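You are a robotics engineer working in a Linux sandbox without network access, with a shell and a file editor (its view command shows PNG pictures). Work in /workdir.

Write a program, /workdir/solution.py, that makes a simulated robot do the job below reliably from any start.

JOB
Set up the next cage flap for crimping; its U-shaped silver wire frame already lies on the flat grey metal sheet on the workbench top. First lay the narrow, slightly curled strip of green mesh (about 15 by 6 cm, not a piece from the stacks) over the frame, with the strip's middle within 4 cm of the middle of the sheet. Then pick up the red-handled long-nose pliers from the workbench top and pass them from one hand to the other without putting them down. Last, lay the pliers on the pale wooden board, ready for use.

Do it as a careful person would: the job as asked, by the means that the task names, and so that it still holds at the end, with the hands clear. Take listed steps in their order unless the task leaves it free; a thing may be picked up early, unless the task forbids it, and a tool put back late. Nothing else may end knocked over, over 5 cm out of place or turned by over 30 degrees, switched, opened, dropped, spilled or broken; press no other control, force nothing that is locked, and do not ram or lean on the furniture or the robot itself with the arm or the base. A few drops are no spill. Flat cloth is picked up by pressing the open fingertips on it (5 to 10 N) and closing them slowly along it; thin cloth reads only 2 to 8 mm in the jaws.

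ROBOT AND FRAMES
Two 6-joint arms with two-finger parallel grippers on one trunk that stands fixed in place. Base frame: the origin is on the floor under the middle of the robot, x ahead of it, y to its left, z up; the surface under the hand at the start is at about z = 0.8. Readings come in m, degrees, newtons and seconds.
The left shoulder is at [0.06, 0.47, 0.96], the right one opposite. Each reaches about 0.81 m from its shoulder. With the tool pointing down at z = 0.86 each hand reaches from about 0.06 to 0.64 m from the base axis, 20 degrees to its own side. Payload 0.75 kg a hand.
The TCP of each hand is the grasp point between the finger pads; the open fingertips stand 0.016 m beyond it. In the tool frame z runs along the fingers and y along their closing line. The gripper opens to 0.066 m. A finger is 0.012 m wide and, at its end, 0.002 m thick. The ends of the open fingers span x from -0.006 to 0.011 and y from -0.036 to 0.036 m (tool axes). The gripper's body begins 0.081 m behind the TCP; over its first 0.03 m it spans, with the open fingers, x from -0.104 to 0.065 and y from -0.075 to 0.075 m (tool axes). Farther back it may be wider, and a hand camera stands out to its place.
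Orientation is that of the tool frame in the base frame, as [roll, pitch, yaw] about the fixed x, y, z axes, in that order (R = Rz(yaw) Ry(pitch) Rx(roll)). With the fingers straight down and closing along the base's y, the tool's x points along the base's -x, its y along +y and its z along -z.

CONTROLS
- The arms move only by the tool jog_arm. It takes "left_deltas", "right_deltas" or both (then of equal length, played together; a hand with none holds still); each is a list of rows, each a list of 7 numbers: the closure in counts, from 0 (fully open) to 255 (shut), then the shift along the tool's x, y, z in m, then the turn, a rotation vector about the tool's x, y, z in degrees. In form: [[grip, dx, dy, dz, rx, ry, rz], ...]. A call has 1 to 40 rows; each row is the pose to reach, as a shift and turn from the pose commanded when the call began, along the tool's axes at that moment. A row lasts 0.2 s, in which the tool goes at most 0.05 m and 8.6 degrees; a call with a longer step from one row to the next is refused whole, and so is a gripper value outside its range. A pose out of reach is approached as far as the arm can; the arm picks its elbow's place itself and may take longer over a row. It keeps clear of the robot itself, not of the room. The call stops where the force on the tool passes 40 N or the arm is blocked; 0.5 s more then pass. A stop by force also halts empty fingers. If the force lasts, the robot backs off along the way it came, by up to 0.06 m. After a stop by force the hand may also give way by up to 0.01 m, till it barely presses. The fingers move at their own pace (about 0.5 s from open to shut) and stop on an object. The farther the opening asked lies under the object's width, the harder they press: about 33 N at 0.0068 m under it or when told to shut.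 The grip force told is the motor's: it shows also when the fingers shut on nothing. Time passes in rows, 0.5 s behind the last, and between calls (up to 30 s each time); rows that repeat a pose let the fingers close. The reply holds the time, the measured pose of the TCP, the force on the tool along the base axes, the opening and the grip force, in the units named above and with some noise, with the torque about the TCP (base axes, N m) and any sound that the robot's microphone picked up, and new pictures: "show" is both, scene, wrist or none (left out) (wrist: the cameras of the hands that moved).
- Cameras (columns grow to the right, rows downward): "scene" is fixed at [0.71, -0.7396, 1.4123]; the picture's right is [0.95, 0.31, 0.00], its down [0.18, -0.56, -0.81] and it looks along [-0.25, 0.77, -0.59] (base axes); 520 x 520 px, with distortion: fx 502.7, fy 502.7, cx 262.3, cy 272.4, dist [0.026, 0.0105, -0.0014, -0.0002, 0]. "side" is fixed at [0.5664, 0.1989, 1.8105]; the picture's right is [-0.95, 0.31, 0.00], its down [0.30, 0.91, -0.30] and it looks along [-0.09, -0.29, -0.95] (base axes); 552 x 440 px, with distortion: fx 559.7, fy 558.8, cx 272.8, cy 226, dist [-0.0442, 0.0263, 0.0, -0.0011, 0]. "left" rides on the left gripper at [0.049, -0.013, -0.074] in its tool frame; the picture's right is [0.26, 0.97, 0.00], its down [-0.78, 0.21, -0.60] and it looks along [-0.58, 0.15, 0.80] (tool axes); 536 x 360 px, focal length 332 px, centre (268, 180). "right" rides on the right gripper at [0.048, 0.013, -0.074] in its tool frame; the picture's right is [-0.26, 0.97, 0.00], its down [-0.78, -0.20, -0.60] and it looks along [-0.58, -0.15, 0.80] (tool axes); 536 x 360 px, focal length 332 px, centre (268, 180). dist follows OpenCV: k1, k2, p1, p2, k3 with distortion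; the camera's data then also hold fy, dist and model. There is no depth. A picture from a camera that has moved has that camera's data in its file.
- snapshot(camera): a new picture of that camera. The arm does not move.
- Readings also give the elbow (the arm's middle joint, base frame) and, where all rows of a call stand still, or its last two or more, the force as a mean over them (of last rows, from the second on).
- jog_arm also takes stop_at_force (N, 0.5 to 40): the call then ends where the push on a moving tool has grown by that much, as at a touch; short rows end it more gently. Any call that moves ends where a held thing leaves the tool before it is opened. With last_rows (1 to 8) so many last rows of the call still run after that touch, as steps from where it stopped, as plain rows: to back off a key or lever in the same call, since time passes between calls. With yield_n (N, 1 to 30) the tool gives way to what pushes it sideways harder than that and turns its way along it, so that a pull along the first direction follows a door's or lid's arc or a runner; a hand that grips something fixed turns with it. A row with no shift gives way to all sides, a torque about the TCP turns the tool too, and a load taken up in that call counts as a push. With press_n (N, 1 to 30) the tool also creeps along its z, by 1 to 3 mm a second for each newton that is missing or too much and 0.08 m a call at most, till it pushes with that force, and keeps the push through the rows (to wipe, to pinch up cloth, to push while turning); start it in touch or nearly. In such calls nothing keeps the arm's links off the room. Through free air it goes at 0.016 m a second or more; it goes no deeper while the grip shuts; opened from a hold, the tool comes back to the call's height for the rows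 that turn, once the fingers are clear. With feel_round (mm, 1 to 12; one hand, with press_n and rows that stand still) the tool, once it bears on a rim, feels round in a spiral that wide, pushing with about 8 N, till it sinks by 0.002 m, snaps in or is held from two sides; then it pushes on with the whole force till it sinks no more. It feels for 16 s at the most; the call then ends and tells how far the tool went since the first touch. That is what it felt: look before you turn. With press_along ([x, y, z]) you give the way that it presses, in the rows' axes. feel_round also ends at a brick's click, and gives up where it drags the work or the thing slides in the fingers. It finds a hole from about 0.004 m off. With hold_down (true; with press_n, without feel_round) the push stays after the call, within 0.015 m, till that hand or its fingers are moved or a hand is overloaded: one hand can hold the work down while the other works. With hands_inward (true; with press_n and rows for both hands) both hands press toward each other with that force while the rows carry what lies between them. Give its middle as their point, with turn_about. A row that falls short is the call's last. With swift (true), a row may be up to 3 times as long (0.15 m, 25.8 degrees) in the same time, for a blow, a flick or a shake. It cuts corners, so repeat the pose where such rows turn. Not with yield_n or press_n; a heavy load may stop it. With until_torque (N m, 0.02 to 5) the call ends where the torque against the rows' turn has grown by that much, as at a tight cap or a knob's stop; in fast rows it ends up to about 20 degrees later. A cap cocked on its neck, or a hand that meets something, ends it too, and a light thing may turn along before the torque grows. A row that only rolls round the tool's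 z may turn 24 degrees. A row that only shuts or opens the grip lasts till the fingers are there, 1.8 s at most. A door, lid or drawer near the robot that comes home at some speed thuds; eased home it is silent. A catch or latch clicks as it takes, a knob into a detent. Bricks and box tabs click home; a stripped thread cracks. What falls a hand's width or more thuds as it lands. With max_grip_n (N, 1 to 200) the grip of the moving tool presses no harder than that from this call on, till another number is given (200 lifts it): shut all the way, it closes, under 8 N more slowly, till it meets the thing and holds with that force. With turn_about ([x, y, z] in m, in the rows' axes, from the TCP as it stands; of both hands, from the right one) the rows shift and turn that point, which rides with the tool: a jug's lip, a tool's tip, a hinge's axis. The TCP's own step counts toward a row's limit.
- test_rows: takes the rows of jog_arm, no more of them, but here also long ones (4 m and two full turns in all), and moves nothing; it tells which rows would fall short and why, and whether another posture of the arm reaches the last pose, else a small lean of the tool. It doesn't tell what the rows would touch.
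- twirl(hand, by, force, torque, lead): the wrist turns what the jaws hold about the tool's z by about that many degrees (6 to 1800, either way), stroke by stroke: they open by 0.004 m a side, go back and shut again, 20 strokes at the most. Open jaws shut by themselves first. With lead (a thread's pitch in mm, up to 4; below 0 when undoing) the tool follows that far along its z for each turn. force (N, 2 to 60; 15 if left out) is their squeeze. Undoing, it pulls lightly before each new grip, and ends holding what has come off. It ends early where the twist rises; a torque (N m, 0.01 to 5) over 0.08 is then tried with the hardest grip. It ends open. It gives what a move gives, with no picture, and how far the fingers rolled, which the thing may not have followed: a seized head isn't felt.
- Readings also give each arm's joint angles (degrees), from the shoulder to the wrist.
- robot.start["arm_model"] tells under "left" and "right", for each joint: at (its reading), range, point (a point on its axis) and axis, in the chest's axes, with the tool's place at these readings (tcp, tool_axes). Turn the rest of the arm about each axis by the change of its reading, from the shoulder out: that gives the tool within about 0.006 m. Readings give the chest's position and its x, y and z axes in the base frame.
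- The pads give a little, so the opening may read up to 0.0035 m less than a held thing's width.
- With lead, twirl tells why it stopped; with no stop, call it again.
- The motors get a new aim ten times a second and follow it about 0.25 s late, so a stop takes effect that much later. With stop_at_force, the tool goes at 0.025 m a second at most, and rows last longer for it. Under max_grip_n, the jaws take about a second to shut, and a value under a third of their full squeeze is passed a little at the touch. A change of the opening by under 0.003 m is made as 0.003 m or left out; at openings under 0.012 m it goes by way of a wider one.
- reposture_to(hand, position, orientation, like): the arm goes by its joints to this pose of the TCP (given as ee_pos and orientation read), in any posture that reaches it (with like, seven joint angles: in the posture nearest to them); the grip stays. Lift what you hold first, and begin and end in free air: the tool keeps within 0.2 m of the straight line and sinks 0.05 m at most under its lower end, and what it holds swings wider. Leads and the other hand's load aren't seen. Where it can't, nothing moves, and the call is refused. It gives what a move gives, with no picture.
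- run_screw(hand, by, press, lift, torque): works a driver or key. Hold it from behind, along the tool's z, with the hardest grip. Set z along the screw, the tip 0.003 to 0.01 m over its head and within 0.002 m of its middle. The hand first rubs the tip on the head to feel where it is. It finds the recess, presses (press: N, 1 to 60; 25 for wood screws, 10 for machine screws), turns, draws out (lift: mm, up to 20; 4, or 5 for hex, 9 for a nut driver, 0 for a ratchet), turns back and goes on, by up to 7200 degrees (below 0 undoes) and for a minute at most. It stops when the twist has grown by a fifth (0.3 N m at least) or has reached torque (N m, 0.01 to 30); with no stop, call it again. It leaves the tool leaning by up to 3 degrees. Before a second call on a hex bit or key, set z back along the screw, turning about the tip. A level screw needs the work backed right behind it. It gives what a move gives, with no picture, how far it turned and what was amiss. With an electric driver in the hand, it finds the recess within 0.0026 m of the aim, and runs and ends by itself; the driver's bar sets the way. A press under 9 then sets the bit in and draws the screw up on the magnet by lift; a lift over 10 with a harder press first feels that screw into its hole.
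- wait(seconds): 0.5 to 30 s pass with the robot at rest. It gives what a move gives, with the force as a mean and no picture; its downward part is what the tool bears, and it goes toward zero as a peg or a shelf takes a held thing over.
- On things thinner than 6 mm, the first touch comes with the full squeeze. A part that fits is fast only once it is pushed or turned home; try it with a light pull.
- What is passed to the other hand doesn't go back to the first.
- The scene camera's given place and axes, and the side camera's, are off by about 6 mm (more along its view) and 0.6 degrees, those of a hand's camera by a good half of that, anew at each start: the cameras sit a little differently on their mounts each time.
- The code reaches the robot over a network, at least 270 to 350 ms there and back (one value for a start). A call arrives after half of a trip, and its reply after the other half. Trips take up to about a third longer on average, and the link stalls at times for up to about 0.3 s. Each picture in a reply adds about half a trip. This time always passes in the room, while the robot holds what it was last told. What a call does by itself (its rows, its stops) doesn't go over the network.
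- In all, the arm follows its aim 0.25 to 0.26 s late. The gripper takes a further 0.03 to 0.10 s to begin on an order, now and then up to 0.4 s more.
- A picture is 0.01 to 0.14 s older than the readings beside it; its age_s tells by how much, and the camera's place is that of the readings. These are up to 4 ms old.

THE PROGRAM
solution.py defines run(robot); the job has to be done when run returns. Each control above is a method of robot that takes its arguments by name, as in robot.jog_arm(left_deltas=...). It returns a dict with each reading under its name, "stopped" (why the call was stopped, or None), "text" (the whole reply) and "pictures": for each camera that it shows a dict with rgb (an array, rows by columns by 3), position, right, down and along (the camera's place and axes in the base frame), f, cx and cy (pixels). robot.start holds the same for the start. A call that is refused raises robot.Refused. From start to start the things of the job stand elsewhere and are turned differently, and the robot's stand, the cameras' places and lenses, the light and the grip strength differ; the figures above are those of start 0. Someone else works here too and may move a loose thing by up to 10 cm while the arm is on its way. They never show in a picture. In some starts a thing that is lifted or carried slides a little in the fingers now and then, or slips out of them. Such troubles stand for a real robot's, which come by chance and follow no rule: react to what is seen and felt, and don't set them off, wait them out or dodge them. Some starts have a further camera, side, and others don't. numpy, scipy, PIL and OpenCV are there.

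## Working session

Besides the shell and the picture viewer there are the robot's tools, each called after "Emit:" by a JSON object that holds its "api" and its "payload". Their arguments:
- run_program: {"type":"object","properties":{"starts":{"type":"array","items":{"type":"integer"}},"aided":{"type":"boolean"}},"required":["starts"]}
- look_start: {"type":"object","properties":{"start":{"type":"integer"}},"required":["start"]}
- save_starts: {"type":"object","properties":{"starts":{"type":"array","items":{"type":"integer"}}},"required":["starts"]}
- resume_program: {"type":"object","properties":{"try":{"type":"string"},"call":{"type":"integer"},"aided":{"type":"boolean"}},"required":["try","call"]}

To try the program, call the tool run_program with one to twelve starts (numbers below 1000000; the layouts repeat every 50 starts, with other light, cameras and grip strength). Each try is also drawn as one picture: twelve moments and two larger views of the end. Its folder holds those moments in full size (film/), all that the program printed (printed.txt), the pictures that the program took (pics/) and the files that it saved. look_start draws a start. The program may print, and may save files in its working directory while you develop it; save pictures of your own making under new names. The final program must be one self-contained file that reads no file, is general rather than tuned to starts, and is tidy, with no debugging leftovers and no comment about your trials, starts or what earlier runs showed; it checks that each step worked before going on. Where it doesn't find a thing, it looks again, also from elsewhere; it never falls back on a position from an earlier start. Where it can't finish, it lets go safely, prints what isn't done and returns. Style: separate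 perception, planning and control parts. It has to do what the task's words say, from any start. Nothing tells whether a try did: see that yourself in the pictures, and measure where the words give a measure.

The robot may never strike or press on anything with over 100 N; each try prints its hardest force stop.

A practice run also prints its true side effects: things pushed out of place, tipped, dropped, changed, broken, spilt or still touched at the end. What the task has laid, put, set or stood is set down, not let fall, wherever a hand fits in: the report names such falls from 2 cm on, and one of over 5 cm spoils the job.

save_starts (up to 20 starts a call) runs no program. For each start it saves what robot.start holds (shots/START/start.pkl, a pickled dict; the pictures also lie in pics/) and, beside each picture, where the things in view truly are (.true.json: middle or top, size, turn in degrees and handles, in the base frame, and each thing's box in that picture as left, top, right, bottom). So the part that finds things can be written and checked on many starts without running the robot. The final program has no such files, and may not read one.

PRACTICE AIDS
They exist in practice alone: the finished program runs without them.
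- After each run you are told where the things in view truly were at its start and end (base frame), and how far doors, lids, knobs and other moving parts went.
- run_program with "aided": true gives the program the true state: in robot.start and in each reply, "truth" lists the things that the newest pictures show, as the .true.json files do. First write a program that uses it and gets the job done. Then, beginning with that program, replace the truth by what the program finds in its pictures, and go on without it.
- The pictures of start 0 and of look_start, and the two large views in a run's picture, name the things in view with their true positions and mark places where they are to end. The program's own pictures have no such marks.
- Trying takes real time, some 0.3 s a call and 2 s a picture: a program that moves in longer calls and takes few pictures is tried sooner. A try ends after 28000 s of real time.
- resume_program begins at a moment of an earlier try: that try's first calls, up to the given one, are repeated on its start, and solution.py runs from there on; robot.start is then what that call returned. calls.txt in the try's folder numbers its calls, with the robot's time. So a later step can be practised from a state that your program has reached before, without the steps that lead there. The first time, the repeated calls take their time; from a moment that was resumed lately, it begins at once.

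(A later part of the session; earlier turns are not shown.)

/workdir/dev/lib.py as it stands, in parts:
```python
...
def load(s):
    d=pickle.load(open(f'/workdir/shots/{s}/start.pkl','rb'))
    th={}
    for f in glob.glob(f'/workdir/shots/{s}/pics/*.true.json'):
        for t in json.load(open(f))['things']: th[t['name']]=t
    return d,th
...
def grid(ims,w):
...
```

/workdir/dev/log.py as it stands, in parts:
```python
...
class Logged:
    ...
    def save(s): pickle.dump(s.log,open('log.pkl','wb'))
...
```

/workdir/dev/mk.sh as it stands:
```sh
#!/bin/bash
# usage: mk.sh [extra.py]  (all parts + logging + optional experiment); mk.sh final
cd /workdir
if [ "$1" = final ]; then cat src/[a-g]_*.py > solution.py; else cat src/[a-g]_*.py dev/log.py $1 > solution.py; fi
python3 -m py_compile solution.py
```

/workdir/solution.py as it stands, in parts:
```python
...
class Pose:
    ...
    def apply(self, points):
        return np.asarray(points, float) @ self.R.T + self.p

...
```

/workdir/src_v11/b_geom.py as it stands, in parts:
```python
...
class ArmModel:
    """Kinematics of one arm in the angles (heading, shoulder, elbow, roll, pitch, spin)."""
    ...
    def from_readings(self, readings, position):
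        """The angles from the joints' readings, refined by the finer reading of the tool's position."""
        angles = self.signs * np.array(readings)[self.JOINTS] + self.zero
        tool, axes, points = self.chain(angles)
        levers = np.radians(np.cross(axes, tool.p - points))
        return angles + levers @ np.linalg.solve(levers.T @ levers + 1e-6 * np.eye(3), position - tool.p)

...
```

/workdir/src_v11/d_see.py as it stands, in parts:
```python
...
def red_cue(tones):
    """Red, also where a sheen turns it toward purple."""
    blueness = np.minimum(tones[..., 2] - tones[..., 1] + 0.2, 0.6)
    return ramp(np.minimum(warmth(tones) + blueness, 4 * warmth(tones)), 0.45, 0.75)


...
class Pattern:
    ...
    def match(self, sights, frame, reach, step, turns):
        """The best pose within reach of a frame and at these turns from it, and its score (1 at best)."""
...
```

View /workdir/runs/081_start839/film.png

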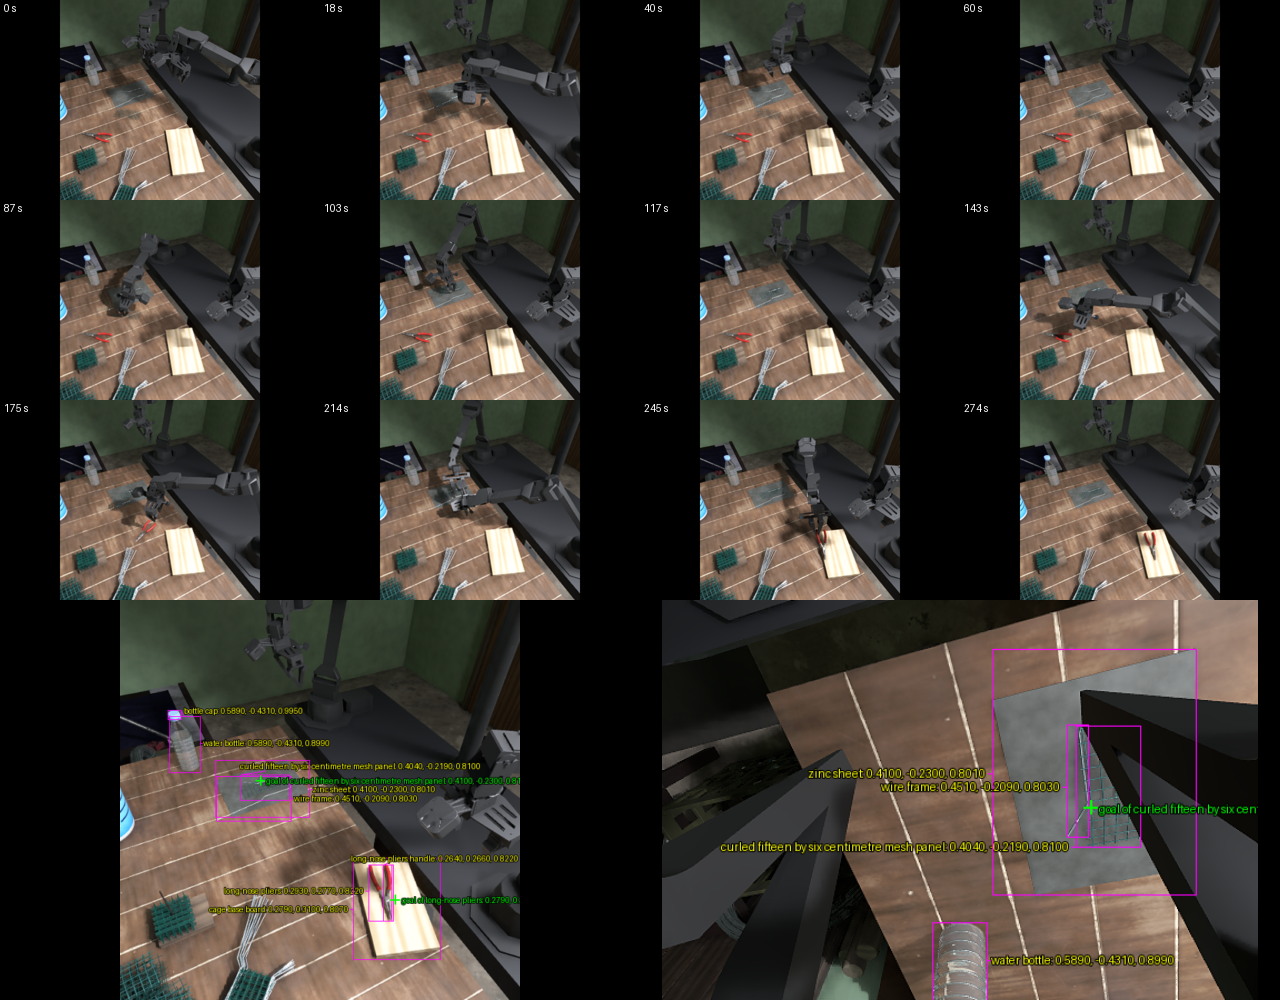

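```bash
cd /workdir; cut -c1-220 runs/081_start839/notes.txt | tail -120; cat dev/pics.py
```

```text
4 swing (0.240,-0.330,1.080 y180 t10) -> None err [ 3.1  0.9 -6.1] dz 6.6 1.7 F [8.7, 7.7, 5.0] e95 p100
6 swing (0.300,0.300,1.050 y90 t5) -> None err [ 0.3 -0.5 -5.4] dz 5.4 1.2 F [10.9, -10.0, 6.3] e92 p89
8 swing (0.400,0.100,1.000 y-120 t0) -> None err [0.4 0.5 1.2] dz -1.2 0.3 F [-14.5, 17.3, -7.0] e46 p92
10 swing (0.520,0.150,0.980 y140 t25) -> None err [ 4.2 -0.6  8.4] dz -9.4 1.2 F [18.7, -13.1, 1.5] e63 p56
12 swing (0.220,0.180,1.080 y180 t10) -> None err [ 2.4  0.7 -4.1] dz 4.5 1.1 F [9.4, -12.3, 4.7] e78 p98
14 swing (0.220,0.380,1.080 y180 t10) -> None err [ 1.3  1.3 -1.1] dz 1.3 1.0 F [9.1, -5.3, 5.2] e102 p103
16 swing (0.240,-0.030,1.000 y180 t10) -> None err [-3.8 -3.5  3.5] dz -4.1 0.7 F [-9.7, -19.9, -7.1] e53 p92
18 swing (0.370,-0.150,1.000 y-90 t10) -> None err [-2.2 -1.8  5. ] dz -5.3 0.8 F [14.2, 17.5, 3.6] e59 p94
20 swing (0.380,-0.100,1.000 y110 t0) -> None err [-0.1 -0.2  4.8] dz -4.8 0.4 F [-13.2, -16.7, -5.2] e53 p89
22 swing (0.540,-0.140,0.980 y-145 t25) -> None err [1.8 1.1 1.7] dz -2.3 0.6 F [-4.2, -1.3, 3.8] e55 p59
24 swing (0.240,-0.330,1.080 y180 t10) -> None err [ 0.8 -0.4 -6.1] dz 6.2 1.8 F [10.1, 5.6, 5.3] e96 p100
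27 search [14] None -> <(0.408,-0.233,0.802 y0 t0) 0.9644> sheet_cue
27 search [14] None -> <(0.327,0.272,0.815 y70 t0) 0.9149> board_cue
27 search [14] None -> <(0.488,-0.068,0.809 y143 t0) 0.7469> mesh_cue
27 search [14] None -> <(0.695,-0.009,0.807 y-38 t0) 0.8418> red_cue
28 swing (0.309,-0.267,1.015 y-146 t0) -> None err [ 1.9 -1.1  1. ] dz -1.0 0.8 F [-10.0, -8.6, -5.2] e95 p80
29 search [1] . -> <(0.408,-0.234,0.802 y0 t0) 0.7117> sheet_cue
29 strip_move (0.399,-0.222,0.817 y0 t0) -> <right (0.003,0.000,0.007 y180 t0) (0.399,-0.222,0.817 y0 t0)> 
30 swing (0.426,-0.106,0.914 y-137 t10) -> None err [ 0.5 -0.1  2.6] dz -2.6 0.2 F [-13.1, -12.8, -1.7] e67 p63
31 search [1] . -> <(0.487,-0.067,0.809 y145 t0) 0.7421> mesh_cue
31 measure_strip . 0.016 -> (0.489,-0.069,0.813 y145 t0) 
31 strip_move (0.399,-0.222,0.817 y0 t0) -> <right (0.004,0.000,0.006 y180 t10) (0.399,-0.222,0.817 y0 t0)> 
32 swing (0.486,-0.067,0.870 y-35 t10) -> None err [-0.  -0.4  2.2] dz -2.1 0.3 F [-24.2, -25.0, -2.8] e26 p85
33 measure_strip . <0.005 0.03> -> (0.490,-0.068,0.813 y145 t0) 
34 swing (0.487,-0.066,0.840 y-35 t10) -> None err [-0.5 -2.2 -0.1] dz 0.0 0.3 F [3.2, 3.4, 5.8] e27 p82
35 trace [1] 0.005 -> None err [-1.9  2.1  9.8] dz -10.0 0.7 F [26.0, 27.7, -2.4] e29 p81
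36 trace [1] 0.005 -> None err [-0.1  2.3  0.6] dz -0.6 0.6 F [-6.8, -5.5, -7.8] e29 p82
37 trace [1] 0.005 -> None err [ 0.9 -0.7 -0.4] dz 0.6 0.4 F [-7.8, -7.1, 1.9] e29 p81
38 measure_strip . <0.005 0.03> -> (0.490,-0.068,0.813 y145 t0) 
39 trace [1] 0.004 -> None err [ 0.5  0.8 -2.4] dz 2.5 0.4 F [-2.3, -2.5, 3.7] e31 p78
40 squeeze 6 -> None w60.3 z815.2
41 trace [1] 0.008 -> None err [-0.   0.3  1.7] dz -1.7 0.3 F [-3.6, -3.6, -8.4] e29 p82
42 swing (0.403,-0.222,0.854 y180 t10) . -> None err [ 1.8  0.5 -3.1] dz 3.4 0.8 F [15.8, 10.9, -2.5] e82 p68
45 search [3] . -> <(0.408,-0.233,0.802 y0 t0) 0.8208> sheet_cue
45 has_moved sheet right -> False 
46 trace [1] 0.008 -> None err [ 0.7 -0.2 -5.3] dz 5.3 0.5 F [1.2, 1.0, 5.5] e82 p66
47 trace [1] 0.005 -> None err [ 0.7 -1.4  2.5] dz -2.4 0.5 F [-14.8, -9.2, 0.2] e82 p66
48 trace [1] 0.004 -> None err [-0.9  0.7 -2.3] dz 2.1 0.1 F [3.9, 1.8, 4.5] e82 p64
50 trace [2] 0.008 -> None err [ 1.3 -0.5  1.6] dz -1.3 0.3 F [-3.4, -1.2, -10.2] e76 p76
51 set_down r (0.399,-0.222,0.817 y0 t0) -> None 
52 swing (0.308,-0.268,1.015 y-146 t0) -> None err [ 0.  -0.4 -5.9] dz 5.9 0.9 F [12.2, 8.8, 3.2] e95 p80
53 search [1] . -> <(0.410,-0.233,0.802 y0 t0) 0.6997> sheet_cue
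53 search [1] . -> <(0.401,-0.222,0.809 y-2 t0) 0.8748> mesh_cue
53 strip_is_laid -> True 
54 swing (0.247,0.120,0.933 y-110 t30) -> None err [4.4 0.9 3. ] dz -4.8 0.8 F [-6.9, -21.4, -1.5] e55 p48
55 search [1] . -> <(0.329,0.272,0.815 y70 t0) 0.868> board_cue
56 swing (0.240,-0.330,1.080 y180 t10) -> None err [-0.4  1.7 -3. ] dz 2.9 1.2 F [10.0, 6.5, 6.8] e95 p100
57 swing (0.557,0.079,0.915 y143 t20) -> None err [6.4 3.6 8.7] dz -10.3 1.6 F [-21.3, 17.0, -1.4] e33 p68
58 search [1] . -> <(0.695,-0.010,0.807 y-38 t0) 0.8425> red_cue
58 measure_pliers [1] -> (0.694,-0.009,0.807 y-38 t0) 
58 choose_hand -> <Move 6.2 [l (-0.086, -0.0205) t44 k0 s0] (0.471,0.102,0.807 y30 t0) .> 
58 measure_pliers [1] -> (0.694,-0.009,0.807 y-38 t0) 
59 swing (0.557,0.080,0.915 y142 t20) -> None err [ 3.5 -0.2 11.5] dz -12.0 0.8 F [20.1, -14.4, -0.9] e33 p67
60 measure_pliers [2] -> (0.694,-0.010,0.807 y-38 t0) 
60 last_look [l (-0.086, -0.0205) t44 k0 s0] . -> Move 6.2 [l (-0.086, -0.0205) t44 k0 s0] (0.471,0.102,0.807 y30 t0) 
62 swing (0.605,0.034,0.861 y142 t44) -> None err [3.2 1.  1.1] dz -3.0 0.7 F [0.8, -1.7, 4.5] e44 p29
63 trace [1] 0.005 -> None err [-2.2 -1.   0.7] dz 1.0 0.5 F [-21.0, 16.3, 4.0] e41 p27
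64 trace [1] 0.005 -> None err [-1.   0.7  1.4] dz -0.3 0.5 F [23.0, -18.5, -8.3] e41 p27
65 trace [1] 0.004 -> None err [-2.   1.1 -3.4] dz 3.8 0.5 F [-7.0, 5.6, 6.9] e42 p24
66 squeeze 14 -> None w10.5 z817.2
67 trace [13] 0.008 -> None err [2.6 0.5 0.1] dz -1.8 1.1 F [-7.9, 21.1, 4.2] e51 p76
69 trace [2] 0.008 -> None err [ 1.3  2.  -0.1] dz -0.8 0.7 F [0.0, 1.1, -8.0] e48 p83
71 swing (0.384,0.098,0.908 y132 t0) -> None err [ 0.9 -0.1 -3.7] dz 3.7 0.6 F [14.3, -17.6, 0.0] e64 p74
72 search [1] . -> <(0.469,0.102,0.807 y31 t0) 0.8792> red_cue
72 measure_pliers [1] -> (0.468,0.102,0.807 y31 t0) 
72 choose_hand -> <Move 2.0 [l NECK t44 k0.0 s0] None .> 
72 measure_pliers [1] -> (0.468,0.102,0.807 y31 t0) 
73 swing (0.439,0.104,0.901 y45 t0) -> None err [-0.8 -1.7 -0.7] dz 0.7 0.2 F [-15.6, 14.3, -0.5] e53 p78
74 measure_pliers [2] -> (0.469,0.102,0.807 y31 t0) 
74 last_look [l NECK t44 k0.0 s0] . -> Move 2.0 [l NECK t44 k0.0 s0] None 
76 swing (0.447,0.076,0.861 y45 t44) -> None err [0.8 1.  0.5] dz -0.9 0.6 F [-23.2, 12.7, 1.2] e39 p88
77 trace [1] 0.005 -> None err [-1.4 -0.2 -0.2] dz 1.1 0.6 F [3.9, -1.6, 5.1] e41 p85
78 trace [1] 0.004 -> None err [-4.5  0.1 -1.4] dz 4.1 0.7 F [-9.2, 7.1, 9.2] e41 p84
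79 squeeze 200 -> None w10.5 z817.3
81 trace [1] 0.008 -> None err [ 3.4 -1.3  3.7] dz -5.0 0.8 F [0.9, -1.4, -10.8] e40 p87
82 overlap 0.75
82 meeting [l NECK t44 k0.0 s0] [r END t44 k0.0 s0] -> (0.400,-0.000,0.856 y76 t0) 
83 swing (0.403,-0.041,0.867 y90 t44) . -> None err [2.6 0.8 2.7] dz -3.8 0.4 F [16.9, -15.4, -7.0] e65 p38
84 swing (0.326,-0.076,0.986 y-148 t0) -> None err [-0.9  0.2  3.8] dz -3.8 0.5 F [-10.8, -16.5, -4.8] e59 p85
85 held_pliers l [1] -> (0.035,-0.005,-0.024 y20 t44) 
86 swing (0.393,-0.108,0.901 y-100 t44) None -> None err [1.2 0.2 0.7] dz -1.3 0.3 F [13.6, 9.3, -4.6] e101 p30
87 held_pliers l [2] -> (0.032,-0.006,-0.028 y19 t48) 
89 trace [1] 0.005 -> None err [-2.8 -2.2 -1.4] dz 3.1 0.6 F [2.3, 0.9, 5.1] e101 p29
90 trace [1] 0.005 -> None err [-1.8  0.4  0.2] dz 1.2 0.4 F [4.1, 0.7, 4.9] e102 p29
91 trace [1] 0.004 -> None err [ 0.9  0.1 -0.3] dz -0.5 0.3 F [-8.1, -8.9, 4.6] e99 p28
93 squeeze 200 -> None w10.7 z869.1
96 trace [2] 0.008 -> None err [-2.3  0.3 -3.3] dz 3.9 0.4 F [10.6, -11.2, -5.8] e68 p45
98 overlap 0.81
99 swing (0.220,0.380,1.080 y180 t10) -> None err [ 6.6  1.1 -6. ] dz 7.0 2.3 F [9.5, -5.5, 5.8] e102 p103
100 swing (0.324,0.201,0.863 y-108 t44) . -> None err [ 7.4 -3.2  3.6] dz -7.8 1.1 F [-13.5, -31.8, 0.9] e30 p36
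101 trace [1] 0.005 -> None err [-0.1  3.3  1.2] dz -0.8 0.5 F [-4.6, -11.5, -3.6] e29 p36
102 trace [1] 0.005 -> None err [0.  0.7 2.1] dz -1.5 0.4 F [3.0, 7.8, -3.8] e30 p35
105 search [3] . -> <(0.278,0.311,0.815 y70 t0) 0.7025> board_cue
105 has_moved board right -> True 
106 swing (0.283,0.222,0.863 y-108 t44) . -> None err [7.4 0.4 4.3] dz -8.3 0.7 F [-12.1, -35.5, -0.3] e27 p36
107 trace [1] 0.005 -> None err [7.2 1.  4. ] dz -7.9 0.8 F [1.6, 5.5, -8.9] e27 p36
108 trace [1] 0.005 -> None err [-4.5 -0.3 -2.4] dz 4.9 0.5 F [-4.5, -11.1, -8.5] e25 p37
111 search [3] . -> <(0.279,0.312,0.815 y70 t0) 0.6659> board_cue
111 has_moved board right -> False 
112 trace [1] 0.008 -> None err [-5.6 -1.6 -2.7] dz 5.8 0.8 F [-0.5, -3.4, 3.6] e27 p34
113 trace [1] 0.005 -> None err [-0.4  0.5  0.3] dz 0.1 0.7 F [3.3, 10.0, 4.6] e28 p34
114 trace [1] 0.004 -> None err [-2.9  0.7 -2.4] dz 3.8 0.3 F [-4.8, -17.4, 6.6] e27 p34
116 trace [2] 0.008 -> None err [-2.3  1.4 -1.6] dz 2.8 0.4 F [10.4, 29.3, -2.9] e40 p34
117 set_down r (0.290,0.300,0.822 y70 t0) -> None 
118 swing (0.209,0.154,0.933 y-106 t30) -> None err [-3.2 -1.4 -3.1] dz 4.2 0.5 F [7.6, 28.0, -0.1] e44 p52
119 search [1] . -> <(0.279,0.314,0.815 y72 t0) 0.6341> board_cue
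119 search [1] . -> <(0.306,0.329,0.807 y68 t0) 0.7839> red_cue
119 measure_pliers [1] -> (0.293,0.305,0.822 y69 t0) 
119 pliers_are_laid -> True 
120 swing (0.310,-0.267,1.015 y-146 t0) -> None err [-0.2  0.8 -9. ] dz 9.0 1.4 F [10.8, 9.8, 1.7] e94 p80
121 search [1] . -> <(0.410,-0.231,0.802 y0 t0) 0.6894> sheet_cue
121 search [1] . -> <(0.401,-0.221,0.809 y0 t0) 0.8747> mesh_cue
121 strip_is_laid -> True 
122 swing (0.240,-0.330,1.080 y180 t10) -> None err [ 1.  -2.1 -0.5] dz 0.7 0.4 F [9.3, 7.3, 5.9] e96 p100
import sys,pickle,glob; sys.path.insert(0,'/workdir/dev'); import lib,cv2,numpy as np
ims=[]
for spec in sys.argv[2:]:
    run,calls=spec.split(':'); log=pickle.load(open(glob.glob(f'/workdir/runs/{run}')[0]+'/log.pkl','rb'))
    for i in eval('['+calls+']'):
        for c,p in log[i][2]['pictures'].items():
            im=p['rgb']; im=cv2.resize(im,(int(im.shape[1]*360/im.shape[0]),360)); cv2.putText(im,f'{run[-7:]} {i} {c}',(5,18),0,0.6,(255,255,0),2); ims.append(im)
lib.save('/workdir/m1.png',lib.grid(ims,int(sys.argv[1])))
```

```bash
cd /workdir; grep -l "has_moved.*True" runs/*/notes.txt | tr '\n' ' '; echo; ls runs/081_start839 runs/081_start839/film; sed -n 95,112p runs/081_start839/calls.txt | cut -c1-200; python3 dev/pics.py 3 081_start839:97,98,103,104,105,109,110,111,119
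```

```text
runs/028_start9/notes.txt runs/039_start11/notes.txt runs/048_start14/notes.txt runs/048_start7/notes.txt runs/048_start8/notes.txt runs/068_start314/notes.txt runs/079_start805/notes.txt runs/081_start839/notes.txt 
runs/081_start839:
calls.txt
film
film.png
log.pkl
notes.txt
pics
printed.txt
solution.py

runs/081_start839/film:
00_0s.png
01_18s.png
02_40s.png
03_60s.png
04_87s.png
05_103s.png
06_117s.png
07_143s.png
08_175s.png
09_214s.png
10_245s.png
11_274s.png
95 224.2 s jog_arm
96 227.2 s jog_arm
97 228.6 s jog_arm
98 229.0 s snapshot
99 234.9 s jog_arm
100 241.8 s jog_arm
101 243.2 s jog_arm
102 244.4 s jog_arm
103 244.7 s snapshot
104 245.1 s snapshot
105 245.6 s snapshot
106 248.1 s jog_arm
107 249.5 s jog_arm
108 250.7 s jog_arm
109 251.0 s snapshot
110 251.4 s snapshot
111 251.9 s snapshot
112 254.0 s jog_arm
```

View /workdir/m1.png

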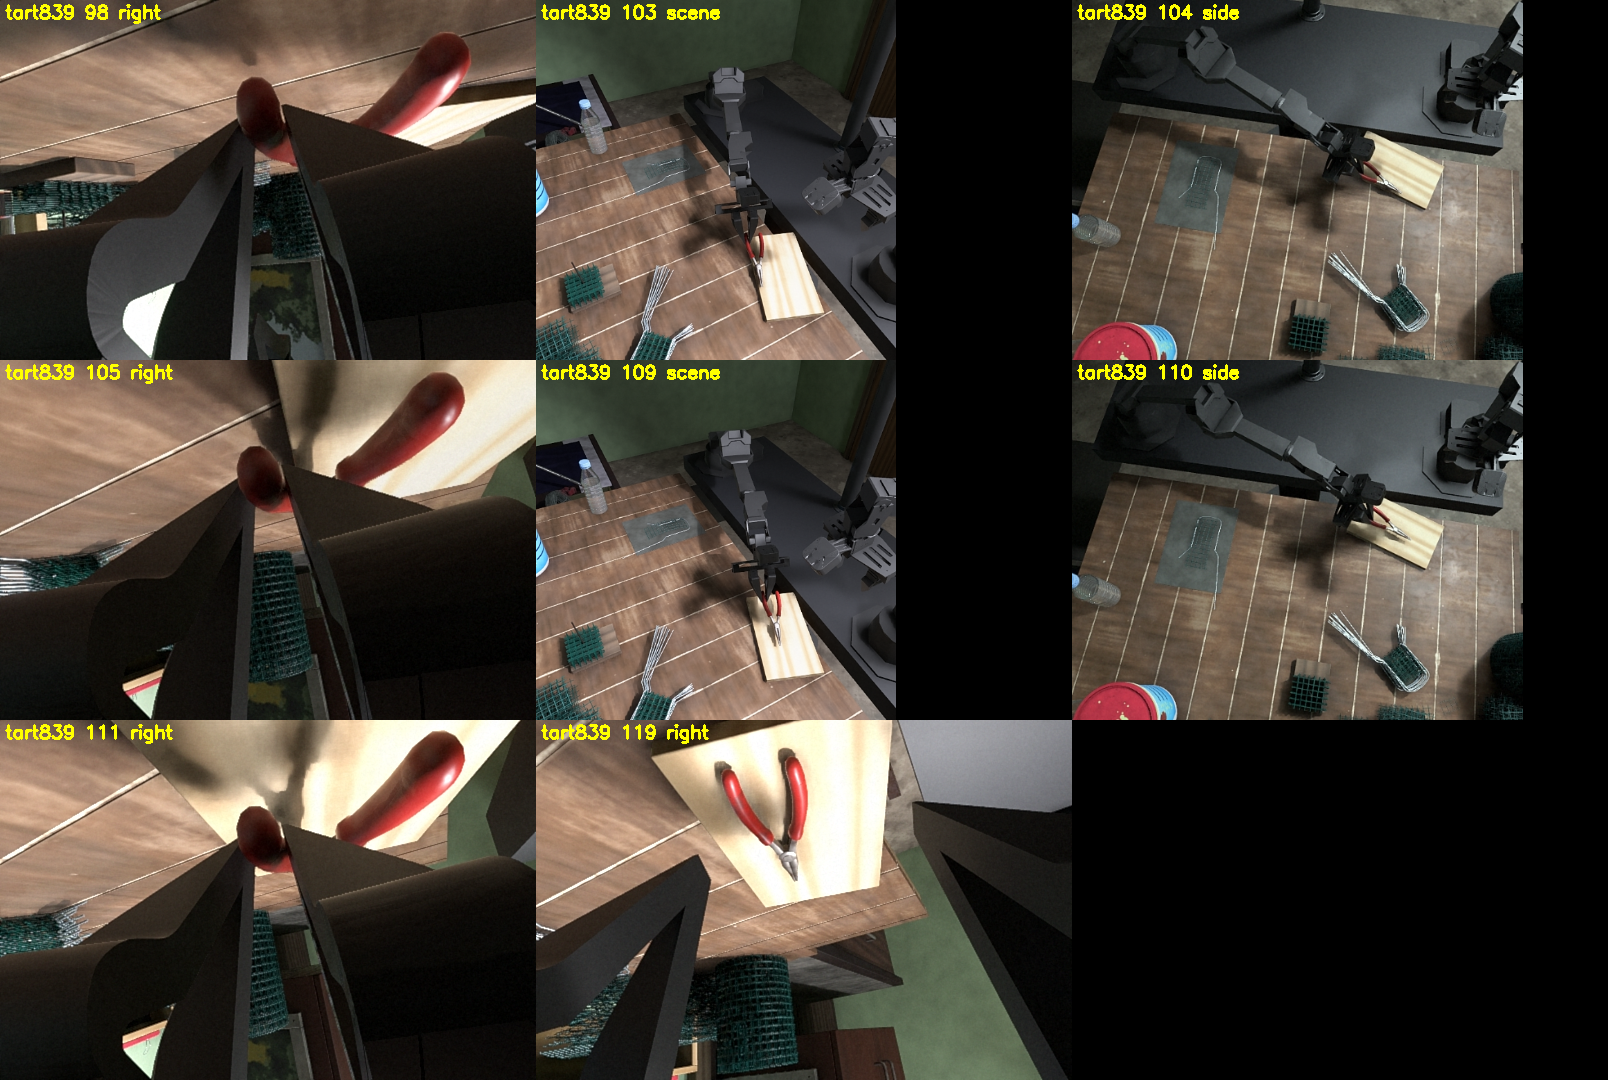

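```bash
cd /workdir; grep -B2 "has_moved.*True" runs/079_start805/notes.txt runs/068_start314/notes.txt | cut -c1-200; cat dev/lib.py | head -30; ls dev; python3 - <<'E'
import sys,pickle; sys.path.insert(0,'/workdir')
import numpy as np, solution as S
np.set_printoptions(suppress=True,linewidth=200,precision=3)
log=pickle.load(open('runs/081_start839/log.pkl','rb'))
m=S.ArmModel(log[0][2],'right')
for i in (91,93,96,99,100,101,102):
    r=log[i][2]; print(i,log[i][0],list(log[i][1].keys()),r['right_ee_pos'],r['right_orientation'],m.from_readings(r['right_joint angles'],r['right_ee_pos']))
print(np.array(log[100][1]['right_deltas']))
E
```

```text
runs/079_start805/notes.txt-86 trace [1] 0.005 -> None err [ 0.8 -1.7  0.6] dz -1.0 0.2 F [0.7, -2.7, 4.2] e120 p28
runs/079_start805/notes.txt-89 search [3] . -> <(0.248,0.154,0.815 y90 t0) 0.5796> board_cue
runs/079_start805/notes.txt:89 has_moved board left -> True 
runs/079_start805/notes.txt-90 swing (0.256,0.137,0.863 y89 t44) . -> None err [-0.3  1.6 -2. ] dz 1.7 0.6 F [10.3, -9.4, -5.1] e125 p31
runs/079_start805/notes.txt-93 search [3] . -> <(0.278,0.203,0.815 y6 t0) 0.4451> board_cue
runs/079_start805/notes.txt:93 has_moved board left -> True 
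--
runs/079_start805/notes.txt-96 trace [1] 0.005 -> None err [-0.5  0.5 -0.2] dz 0.4 0.3 F [-2.4, 11.2, 3.1] e117 p58
runs/079_start805/notes.txt-99 search [3] . -> <(0.293,0.146,0.815 y80 t0) 0.5174> board_cue
runs/079_start805/notes.txt:99 has_moved board left -> True 
--
runs/068_start314/notes.txt-128 trace [1] 0.005 -> None err [ 0.9 -1.1 -0.9] dz 0.1 0.3 F [-0.4, -0.8, 3.5] e121 p59
runs/068_start314/notes.txt-131 search [3] . -> <(0.369,0.169,0.815 y70 t0) 0.5563> board_cue
runs/068_start314/notes.txt:131 has_moved board left -> True 
import json,glob,pickle,numpy as np,cv2
def load(s):
    d=pickle.load(open(f'/workdir/shots/{s}/start.pkl','rb'))
    th={}
    for f in glob.glob(f'/workdir/shots/{s}/pics/*.true.json'):
        for t in json.load(open(f))['things']: th[t['name']]=t
    return d,th
def K(p): return np.array([[p['f'],0,p['cx']],[0,p.get('fy',p['f']),p['cy']],[0,0,1.]])
def Rc(p):
    M=np.array([p['right'],p['down'],p['along']],float).T
    u,_,v=np.linalg.svd(M); return u@v
def proj(p,X):
    X=np.asarray(X,float).reshape(-1,3)
    c=(X-np.array(p['position']))@Rc(p)
    return cv2.projectPoints(c,np.zeros(3),np.zeros(3),K(p),np.array(p.get('dist',np.zeros(5)),float))[0].reshape(-1,2)
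def rect(t,z=None,n=1):
    a=np.radians(t['yaw']);u=np.array([np.cos(a),np.sin(a),0]);v=np.array([-np.sin(a),np.cos(a),0])
    c=np.array(t['centre'],float); c[2]=t['foot_top_z'][1] if z is None else z
    P=[c+u*i*t['size'][0]/2+v*j*t['size'][1]/2 for i,j in((1,1),(1,-1),(-1,-1),(-1,1))]
    return np.array([P[i]+(P[(i+1)%4]-P[i])*k/n for i in range(4) for k in range(n)])
def ortho(p,x0,x1,y0,y1,res,z=0.8):
    xs=np.arange(x1,x0,-res);ys=np.arange(y1,y0,-res)
    X,Y=np.meshgrid(xs,ys,indexing='ij')
    uv=proj(p,np.stack([X,Y,np.full_like(X,z)],-1)).reshape(X.shape+(2,)).astype(np.float32)
    return cv2.remap(p['rgb'],uv[...,0],uv[...,1],cv2.INTER_CUBIC)
def save(n,im): cv2.imwrite(n,np.ascontiguousarray(im[...,::-1]) if im.ndim==3 else im)
def grid(ims,w):
    h=max(i.shape[0] for i in ims);W=max(i.shape[1] for i in ims)
    o=[]
    for i in ims:
an10.py
an11.py
an12.py
an13.py
an14.py
an15.py
an16.py
an17.py
an18.py
an19.py
an20.py
an21.py
an3.py
an30.py
an31.py
an32.py
an33.py
an34.py
an35.py
an36.py
an37.py
an38.py
an39.py
an4.py
an40.py
an41.py
an42.py
an43.py
an44.py
an5.py
an50.py
an6.py
an7.py
an8.py
an9.py
base.py
brief.py
e1.py
e10.py
e11.py
e12.py
e13.py
e14.py
e15.py
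e16.py
e2.py
e20.py
e21.py
e22.py
e23.py
e24.py
e3.py
e30.py
e31.py
e32.py
e33.py
e34.py
e35.py
e36.py
e37.py
e38.py
e39.py
e4.py
e40.py
e5.py
e6.py
e7.py
e8.py
e9.py
gripfit.py
gripfit2.py
gripfit3.py
ids.txt
lib.py
log.py
mk.sh
off.py
pics.py
plan.py
reach.py
res.py
seam.py
seams.py
sheet.py
t1.py
t2.py
table.py
tips.pkl
tug.sh
zoom.py
91 jog_arm ['right_deltas'] [0.4074, -0.0819, 0.8726] [-176.2, 49.3, -99.6] [  38.005  -54.96    98.75    83.575   27.567 -112.46 ]
93 jog_arm ['right_deltas', 'max_grip_n'] [0.4085, -0.0814, 0.8734] [-175.9, 49.6, -99.6] [  37.991  -54.93    98.676   84.17    27.484 -112.96 ]
96 jog_arm ['left_deltas'] [0.4085, -0.0811, 0.873] [-175.8, 49.5, -99.4] [  38.023  -54.854   98.626   84.18    27.467 -113.06 ]
99 jog_arm ['left_deltas'] [0.4088, -0.0805, 0.8723] [-175.7, 49.5, -99.3] [  38.09   -54.692   98.463   84.072   27.372 -113.06 ]
100 jog_arm ['right_deltas'] [0.3305, 0.198, 0.8591] [176.9, 43.7, -110.6] [ 66.569 -19.21   30.214   8.567  35.689  -8.96 ]
101 jog_arm ['right_deltas'] [0.3254, 0.2035, 0.8661] [177.1, 44.6, -109.9] [ 67.124 -19.165  29.185   8.474  35.773  -9.06 ]
102 jog_arm ['right_deltas'] [0.3282, 0.2031, 0.8646] [177.0, 45.1, -110.2] [ 66.878 -19.172  29.714   8.869  34.811  -9.46 ]
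[[255.      0.      0.     -0.     -0.019   0.044  -0.191]
 [255.     -0.004   0.001   0.006  -0.484   0.121  -0.186]
 [255.     -0.01    0.004   0.012  -1.508   0.054  -0.102]
 [255.     -0.016   0.007   0.018  -2.201   0.183  -0.007]
 [255.     -0.022   0.01    0.026  -2.931   0.364   0.1  ]
 [255.     -0.028   0.013   0.033  -3.676   0.604   0.218]
 [255.     -0.035   0.017   0.042  -4.412   0.906   0.348]
 [255.     -0.042   0.021   0.05   -5.116   1.27    0.49 ]
 [255.     -0.049   0.026   0.059  -5.767   1.693   0.644]
 [255.     -0.056   0.031   0.068  -6.341   2.169   0.812]
 [255.     -0.064   0.036   0.078  -6.82    2.687   0.994]
 [255.     -0.071   0.042   0.087  -7.188   3.234   1.193]
 [255.     -0.078   0.048   0.097  -7.432   3.794   1.411]
 [255.     -0.085   0.054   0.106  -7.539   4.338   1.645]
 [255.     -0.093   0.061   0.115  -7.49    4.794   1.879]
 [255.     -0.101   0.067   0.123  -7.299   5.183   2.133]
 [255.     -0.108   0.074   0.131  -6.983   5.508   2.418]
 [255.     -0.116   0.08    0.138  -6.558   5.782   2.744]
 [255.     -0.123   0.087   0.146  -6.039   5.997   3.11 ]
 [255.     -0.129   0.094   0.153  -5.442   6.149   3.514]
 [255.     -0.135   0.1     0.16   -4.786   6.235   3.952]
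 [255.     -0.141   0.107   0.166  -4.089   6.256   4.417]
 [255.     -0.146   0.113   0.172  -3.371   6.217   4.901]
 [255.     -0.15    0.119   0.177  -2.651   6.123   5.395]
 [255.     -0.154   0.125   0.182  -1.948   5.985   5.888]
 [255.     -0.157   0.13    0.187  -1.279   5.813   6.368]
 [255.     -0.16    0.135   0.191  -0.66    5.62    6.822]
 [255.     -0.163   0.139   0.194  -0.05    5.169   7.229]
 [255.     -0.166   0.143   0.196   0.391   5.047   7.588]]
```

```bash
cd /workdir; cat > dev/mkreplay.py <<'E'
import sys,pickle
log=pickle.load(open('/workdir/runs/081_start839/log.pkl','rb'))
rows=log[100][1]['right_deltas']
open('/workdir/solution.py','w').write(f'''
import numpy as np
from scipy.spatial.transform import Rotation as R
ROWS={rows}
def show(robot,r,tag):
    s=robot.snapshot(camera="scene")
    t={{x["name"]:x for x in s["truth"]}} if isinstance(s["truth"],list) else s["truth"]
    print(tag,r["right_ee_pos"],r["right_orientation"],r["right_joint angles"],r["right_ft_force"],[(n,np.round(x.get("centre",x.get("middle")),3).tolist()) for n,x in t.items() if "pliers" in n or "board" in n])
def run(robot):
    show(robot,robot.start,"start")
    p0,R0=np.zeros(3),R.identity()
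    for a,b in {sys.argv[1]}:
        rows=[[255,*R0.inv().apply(np.array(r[1:4])-p0).tolist(),*(R0.inv()*R.from_rotvec(r[4:],degrees=True)).as_rotvec(degrees=True).tolist()] for r in ROWS[a:b]]
        r=robot.jog_arm(right_deltas=rows)
        p0,R0=np.array(ROWS[b-1][1:4]),R.from_rotvec(ROWS[b-1][4:],degrees=True)
        show(robot,r,b)
''')
E
python3 dev/mkreplay.py "[(0,6),(6,10),(10,14),(14,17),(17,20),(20,23),(23,26),(26,29)]"; python3 -m py_compile solution.py
```

```text
(no output)
```

Emit:
{"api": "resume_program", "payload": {"try": "081_start839", "call": 99, "aided": true}}

```text
start 839: the program ran to its end; ended at 252 s after 17 calls; force stops 0; side effects: base board was pushed out of place; nose pliers is still touched; base board is still touched; picture: runs/082_start839/film.png
truly, at the start (base frame, m): curled fifteen by six centimetre mesh panel middle [0.493, -0.065, 0.807], turned -35.0 degrees; zinc sheet middle [0.41, -0.23, 0.801], turned -90.0 degrees; long-nose pliers middle [0.673, 0.001, 0.807], turned -38.0 degrees; cage base board middle [0.329, 0.274, 0.807], turned 70.0 degrees; wire frame middle [0.451, -0.209, 0.803], turned -90.0 degrees; bottle cap middle [0.589, -0.431, 0.995], turned -70.0 degrees; water bottle middle [0.589, -0.431, 0.899], turned -70.0 degrees
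truly, at the end (base frame, m): curled fifteen by six centimetre mesh panel middle [0.404, -0.219, 0.81], turned 179.0 degrees; zinc sheet middle [0.41, -0.23, 0.801], turned -90.0 degrees; long-nose pliers middle [0.34, 0.248, 0.827], turned 68.0 degrees; cage base board middle [0.274, 0.319, 0.808], turned 74.0 degrees; long-nose pliers handle middle [0.31, 0.237, 0.828], turned to 0.7 degrees (shut 0.0, open 30.0); finished mesh flap middle [0.594, 0.293, 0.812], turned 136.0 degrees; finished mesh flap middle [0.598, 0.294, 0.822], turned 138.0 degrees; finished mesh flap middle [0.592, 0.295, 0.808], turned 137.0 degrees; finished mesh flap middle [0.59, 0.299, 0.815], turned 135.0 degrees; finished mesh flap middle [0.591, 0.298, 0.802], turned 131.0 degrees; finished mesh flap middle [0.601, 0.296, 0.825], turned 137.0 degrees; finished mesh flap middle [0.597, 0.302, 0.829], turned 138.0 degrees; finished mesh flap middle [0.593, 0.299, 0.805], turned 133.0 degrees; finished mesh flap middle [0.597, 0.306, 0.832], turned 134.0 degrees; finished mesh flap middle [0.591, 0.311, 0.819], turned 131.0 degrees; finished mesh flap middle [0.602, 0.304, 0.836], turned 139.0 degrees
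truly, parts that move: long-nose pliers handle turns from 0 (shut) to 30 (open) degrees: 0 at the start, 0 to 0.7 on the way, 0.7 at the end
start [0.4088, -0.0808, 0.8726] [-175.7, 49.5, -99.3] [38.1, 24.1, 0.0, 109.7, 84.1, 27.4, -113.1] [-3.8, -3.6, 2.4] [('long-nose pliers', [0.405, -0.022, 0.858]), ('cage base board', [0.329, 0.274, 0.807]), ('long-nose pliers handle', [0.377, -0.036, 0.856])]
6 [0.4049, -0.0382, 0.8694] [-179.5, 48.3, -99.8] [41.9, 28.8, 0.0, 101.0, 73.6, 28.3, -99.3] [-12.2, -10.8, 2.1] [('long-nose pliers', [0.399, 0.02, 0.853]), ('cage base board', [0.329, 0.274, 0.807]), ('long-nose pliers handle', [0.371, 0.004, 0.853])]
10 [0.3971, 0.0106, 0.8655] [177.0, 47.0, -100.8] [46.3, 34.3, 0.0, 90.9, 63.3, 29.5, -84.4] [-11.6, -13.1, 1.6] [('long-nose pliers', [0.389, 0.067, 0.848]), ('cage base board', [0.329, 0.274, 0.807]), ('long-nose pliers handle', [0.362, 0.051, 0.849])]
14 [0.3868, 0.0602, 0.862] [174.7, 44.5, -101.8] [50.9, 40.4, 0.0, 78.7, 49.8, 31.7, -66.2] [-13.4, -16.8, 1.5] [('long-nose pliers', [0.379, 0.114, 0.833]), ('cage base board', [0.329, 0.274, 0.807]), ('long-nose pliers handle', [0.352, 0.098, 0.835])]
17 [0.3775, 0.097, 0.862] [174.9, 43.5, -102.9] [54.7, 44.8, 0.0, 69.8, 40.1, 32.2, -52.6] [-13.7, -20.1, 0.7] [('long-nose pliers', [0.372, 0.15, 0.832]), ('cage base board', [0.322, 0.279, 0.807]), ('long-nose pliers handle', [0.345, 0.135, 0.834])]
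20 [0.3637, 0.1296, 0.8618] [175.2, 42.5, -104.6] [58.5, 48.8, 0.0, 61.5, 30.0, 33.3, -38.7] [-13.2, -22.1, 1.2] [('long-nose pliers', [0.361, 0.183, 0.831]), ('cage base board', [0.306, 0.29, 0.807]), ('long-nose pliers handle', [0.333, 0.168, 0.833])]
23 [0.3509, 0.1603, 0.8599] [176.1, 42.2, -106.3] [61.9, 53.5, 0.0, 52.6, 20.8, 34.7, -26.3] [-13.6, -25.9, 0.9] [('long-nose pliers', [0.352, 0.212, 0.829]), ('cage base board', [0.291, 0.302, 0.807]), ('long-nose pliers handle', [0.323, 0.199, 0.831])]
26 [0.3418, 0.1808, 0.8579] [176.5, 42.8, -108.8] [64.3, 56.9, 0.0, 46.6, 14.2, 35.2, -16.8] [-12.4, -29.7, 1.4] [('long-nose pliers', [0.346, 0.233, 0.827]), ('cage base board', [0.281, 0.31, 0.807]), ('long-nose pliers handle', [0.317, 0.221, 0.828])]
29 [0.3329, 0.1959, 0.8569] [177.3, 43.3, -110.5] [66.4, 59.7, 0.0, 41.5, 8.2, 36.0, -9.0] [-12.6, -31.8, 0.9] [('long-nose pliers', [0.34, 0.248, 0.827]), ('cage base board', [0.274, 0.318, 0.807]), ('long-nose pliers handle', [0.31, 0.237, 0.828])]
```

```bash
cd /workdir; dev/mk.sh; cat runs/0[5-8]*/printed.txt | grep -v "^Done" | sed 's/[0-9]\+/N/g' | sort | uniq -c | sort -rn | head -20; cat dev/off.py | head -40
cat > dev/an60.py <<'E'
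import sys,pickle,glob,re; sys.path.insert(0,'/workdir')
import numpy as np, cv2, solution as S
out=[]
def red(p):
    t=np.log(cv2.GaussianBlur(p['rgb'].astype(np.float32),(0,0),0.6)+8)
    return (t[...,0]-t[...,1]>0.6)
for d in sorted(glob.glob('/workdir/runs/0[6-8]*')):
    try: notes=open(d+'/notes.txt').read().split('\n'); log=pickle.load(open(d+'/log.pkl','rb'))
    except Exception: continue
    last=None
    for l in notes:
        m=re.match(r'(\d+) overlap',l)
        if m: last=int(m[1])
        m=re.match(r'(\d+) has_moved board (\w+)',l)
        if m and last:
            h=m[2]; a=log[last][2]['pictures'].get(h); b=log[int(m[1])][2]['pictures'].get(h)
            if a and b:
                A,B=red(a),red(b); out.append(((A&B).sum()/max((A|B).sum(),1),d[-13:],last,int(m[1])))
            last=None
out.sort(); print(len(out)); print([(round(o[0],2),*o[1:]) for o in out[:14]]); print(np.percentile([o[0] for o in out],[10,25,50,75]))
E
python3 dev/an60.py
```

```text
     20 Trying again: the pliers lie out of reach.
     18 Trying again: the right hand was stopped: stopped in row N (right hand): the force on the tool passed its limit at N N (the readings are from after the stop); the commanded pose is now the measured one.
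     12 Trying again: the right hand was stopped: stopped in row N (right hand): the held thing left the tool; the commanded pose is now the measured one.
      8 While withdrawing, the right hand was stopped: stopped in row N (right hand): the force on the tool passed its limit at N N (the readings are from after the stop); the commanded pose is now the measured one.
      7 N [N.N, N.N, N.N] [N.N, N.N, -N.N] [N.N, N.N, N.N, N.N, N.N, N.N, -N.N] [-N.N, -N.N, N.N] [('long-nose pliers', [N.N, N.N, N.N]), ('cage base board', [N.N, N.N, N.N]), ('long-nose pliers handle', [N.N, N.N, N.N])]
      6 Trying again: injected drop of strip.
      6 Trying again: injected drop of second.
      6 Trying again: injected drop of first.
      5 Trying again: the pliers shifted in the right hand.
      5 Not done: pass the pliers from hand to hand; lay the pliers on the board. In the end the pliers lie out of reach.
      3 ('H', N.N, N) the pliers lie out of reach
      2 Trying again: the pliers shifted in the left hand.
      2 Trying again: the left hand was stopped: stopped in row N (left hand): the held thing left the tool; the commanded pose is now the measured one.
      2 N.N N.N N | [l NECK tN kN.N] FN err [-N.N  N.N -N.N] w N.N N.N tilt N N N N N
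      2 N.N N.N -N N | [r NECK tN kN.N] FN err [-N.N -N.N -N.N] w N.N N.N tilt N (N, N, N.N, N.N, N.N) N  N
      2 N N.N N | [l NECK tN kN.N] FN err [ N.N -N.N -N.N] w N.N N.N tilt N N N N N
      2 ('P', N.N, -N) the pliers lie out of reach
      2 ('H', N.N, N) the pliers' handles did not show in the other hand
      2 ('B', N.N, N) the pliers lie out of reach
      1 start [N.N, -N.N, N.N] [-N.N, N.N, -N.N] [N.N, N.N, N.N, N.N, N.N, N.N, -N.N] [-N.N, -N.N, N.N] [('long-nose pliers', [N.N, -N.N, N.N]), ('cage base board', [N.N, N.N, N.N]), ('long-nose pliers handle', [N.N, -N.N, N.N])]
import pickle,sys,time,glob,json
sys.path.insert(0,'/workdir/dev'); import lib
exec(''.join(open(f).read() for f in sorted(glob.glob('/workdir/src/[a-e]_*.py'))))
np.set_printoptions(suppress=True,linewidth=200,precision=1)
def replay(run,upto=None,tips=True,tipto=24):
    run=glob.glob(f'/workdir/runs/{run}')[0]
    log=pickle.load(open(f'{run}/log.pkl','rb'));st=log[0][2]
    M={h:ArmModel(st,h) for h in HANDS};C=Calibration(st,M);last=st;sh=[]
    for i,(n,kw,r) in enumerate(log):
        if 'left_ee_pos' in r: last=r
        q={h:(M[h].from_readings(last[h+'_joint angles'],last[h+'_ee_pos']),last[h+'_width']) for h in HANDS}
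        for c,p in r['pictures'].items():
            if c in HANDS and (upto is None or i<=upto): C.learn(c,q[c][0],p)
            sh.append((i,c,p,q))
    if tips:
        for h in HANDS: C.learn_tips(h,[p for i,c,p,q in sh if c==h and i<=tipto])
    fx={}
    V=[]; B={h:[] for h in HANDS}
    for i,c,p,q in sh:
        if c in HANDS:
            o=[h for h in HANDS if h!=c][0]
            v=Sight(p,C.camera(c,q[c][0])[0],fingers(C.tool(c,q[c][0]),q[c][1])+arm_parts(C,o,*q[o]),np.median(B[c],axis=0) if len(B[c])>=5 else None); B[c].append(v.balance); v.tool=C.tool(c,q[c][0])
        else:
            if c not in fx: fx[c]=C.fixed_view(p).pose
            v=Sight(p,fx[c],sum((arm_parts(C,h,*q[h]) for h in HANDS),[]))
        v.i,v.cam,v.truth=i,c,{t['name']:t for t in log[i][2].get('truth',[])};V.append(v)
    s=int(run.split('start')[1])%50
    th=lib.load(s)[1] if s<40 else {}
    return log,C,V,th
STRIP_NAME='curled fifteen by six centimetre mesh panel'
def true_pliers(th):
    t=th['long-nose pliers']; P=flat_pose(*t['centre'],t['yaw']); return flat_pose(*P.apply([0.024,0.0097,0]),t['yaw'])
96
[(np.float64(0.31), '/081_start839', 98, 105), (np.float64(0.4), '/079_start805', 120, 125), (np.float64(0.41), '/076_start667', 124, 131), (np.float64(0.42), '/078_start567', 143, 149), (np.float64(0.42), '/065_start303', 81, 89), (np.float64(0.42), '/073_start429', 115, 121), (np.float64(0.46), '/069_start321', 86, 92), (np.float64(0.46), '/080_start821', 89, 95), (np.float64(0.47), '/069_start324', 99, 105), (np.float64(0.47), '/068_start320', 84, 90), (np.float64(0.47), '/081_start838', 99, 105), (np.float64(0.47), '/080_start820', 88, 95), (np.float64(0.49), '/079_start803', 80, 88), (np.float64(0.51), '/081_start835', 103, 109)]
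[0.5 0.6 0.7 0.8]
```

```bash
cd /workdir; cat > dev/an60.py <<'E'
import sys,pickle,glob,re; sys.path.insert(0,'/workdir'); sys.path.insert(0,'/workdir/dev')
import numpy as np, cv2, solution as S, lib
out=[]
def red(p):
    t=np.log(cv2.GaussianBlur(p['rgb'].astype(np.float32),(0,0),0.6)+8)
    return cv2.morphologyEx((S.red_cue(t)>0.8).astype(np.uint8),cv2.MORPH_OPEN,np.ones((5,5)))>0
for d in sorted(glob.glob('/workdir/runs/0[5-8]*')):
    try: notes=open(d+'/notes.txt').read().split('\n'); log=pickle.load(open(d+'/log.pkl','rb'))
    except Exception: continue
    last=None
    for l in notes:
        m=re.match(r'(\d+) overlap',l)
        if m: last=int(m[1])
        m=re.match(r'(\d+) has_moved board (\w+)',l)
        if m and last:
            h=m[2]; a=log[last][2]['pictures'].get(h); b=log[int(m[1])][2]['pictures'].get(h)
            if a and b:
                A,B=red(a),red(b); o=(A&B).sum()/max((A|B).sum(),1)
                im=cv2.addWeighted(a['rgb'],0.5,b['rgb'],0.5,0)
                for M,c in ((A,(0,255,0)),(B,(0,128,255))): cv2.drawContours(im,cv2.findContours(M.astype(np.uint8),cv2.RETR_EXTERNAL,cv2.CHAIN_APPROX_NONE)[0],-1,c,2)
                im=cv2.resize(im,(402,270)); cv2.putText(im,f'{d[-12:]} {o:.2f}',(5,260),0,0.6,(255,255,0),2)
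                out.append((o,d[-12:],im))
            last=None
out.sort(key=lambda o:o[0]); print(len(out)); print(np.percentile([o[0] for o in out],[10,25,50,75]))
lib.save('/workdir/m1.png',lib.grid([o[2] for o in out[:12]],4))
E
python3 dev/an60.py
```

```text
126
[0.3 0.5 0.6 0.7]
```

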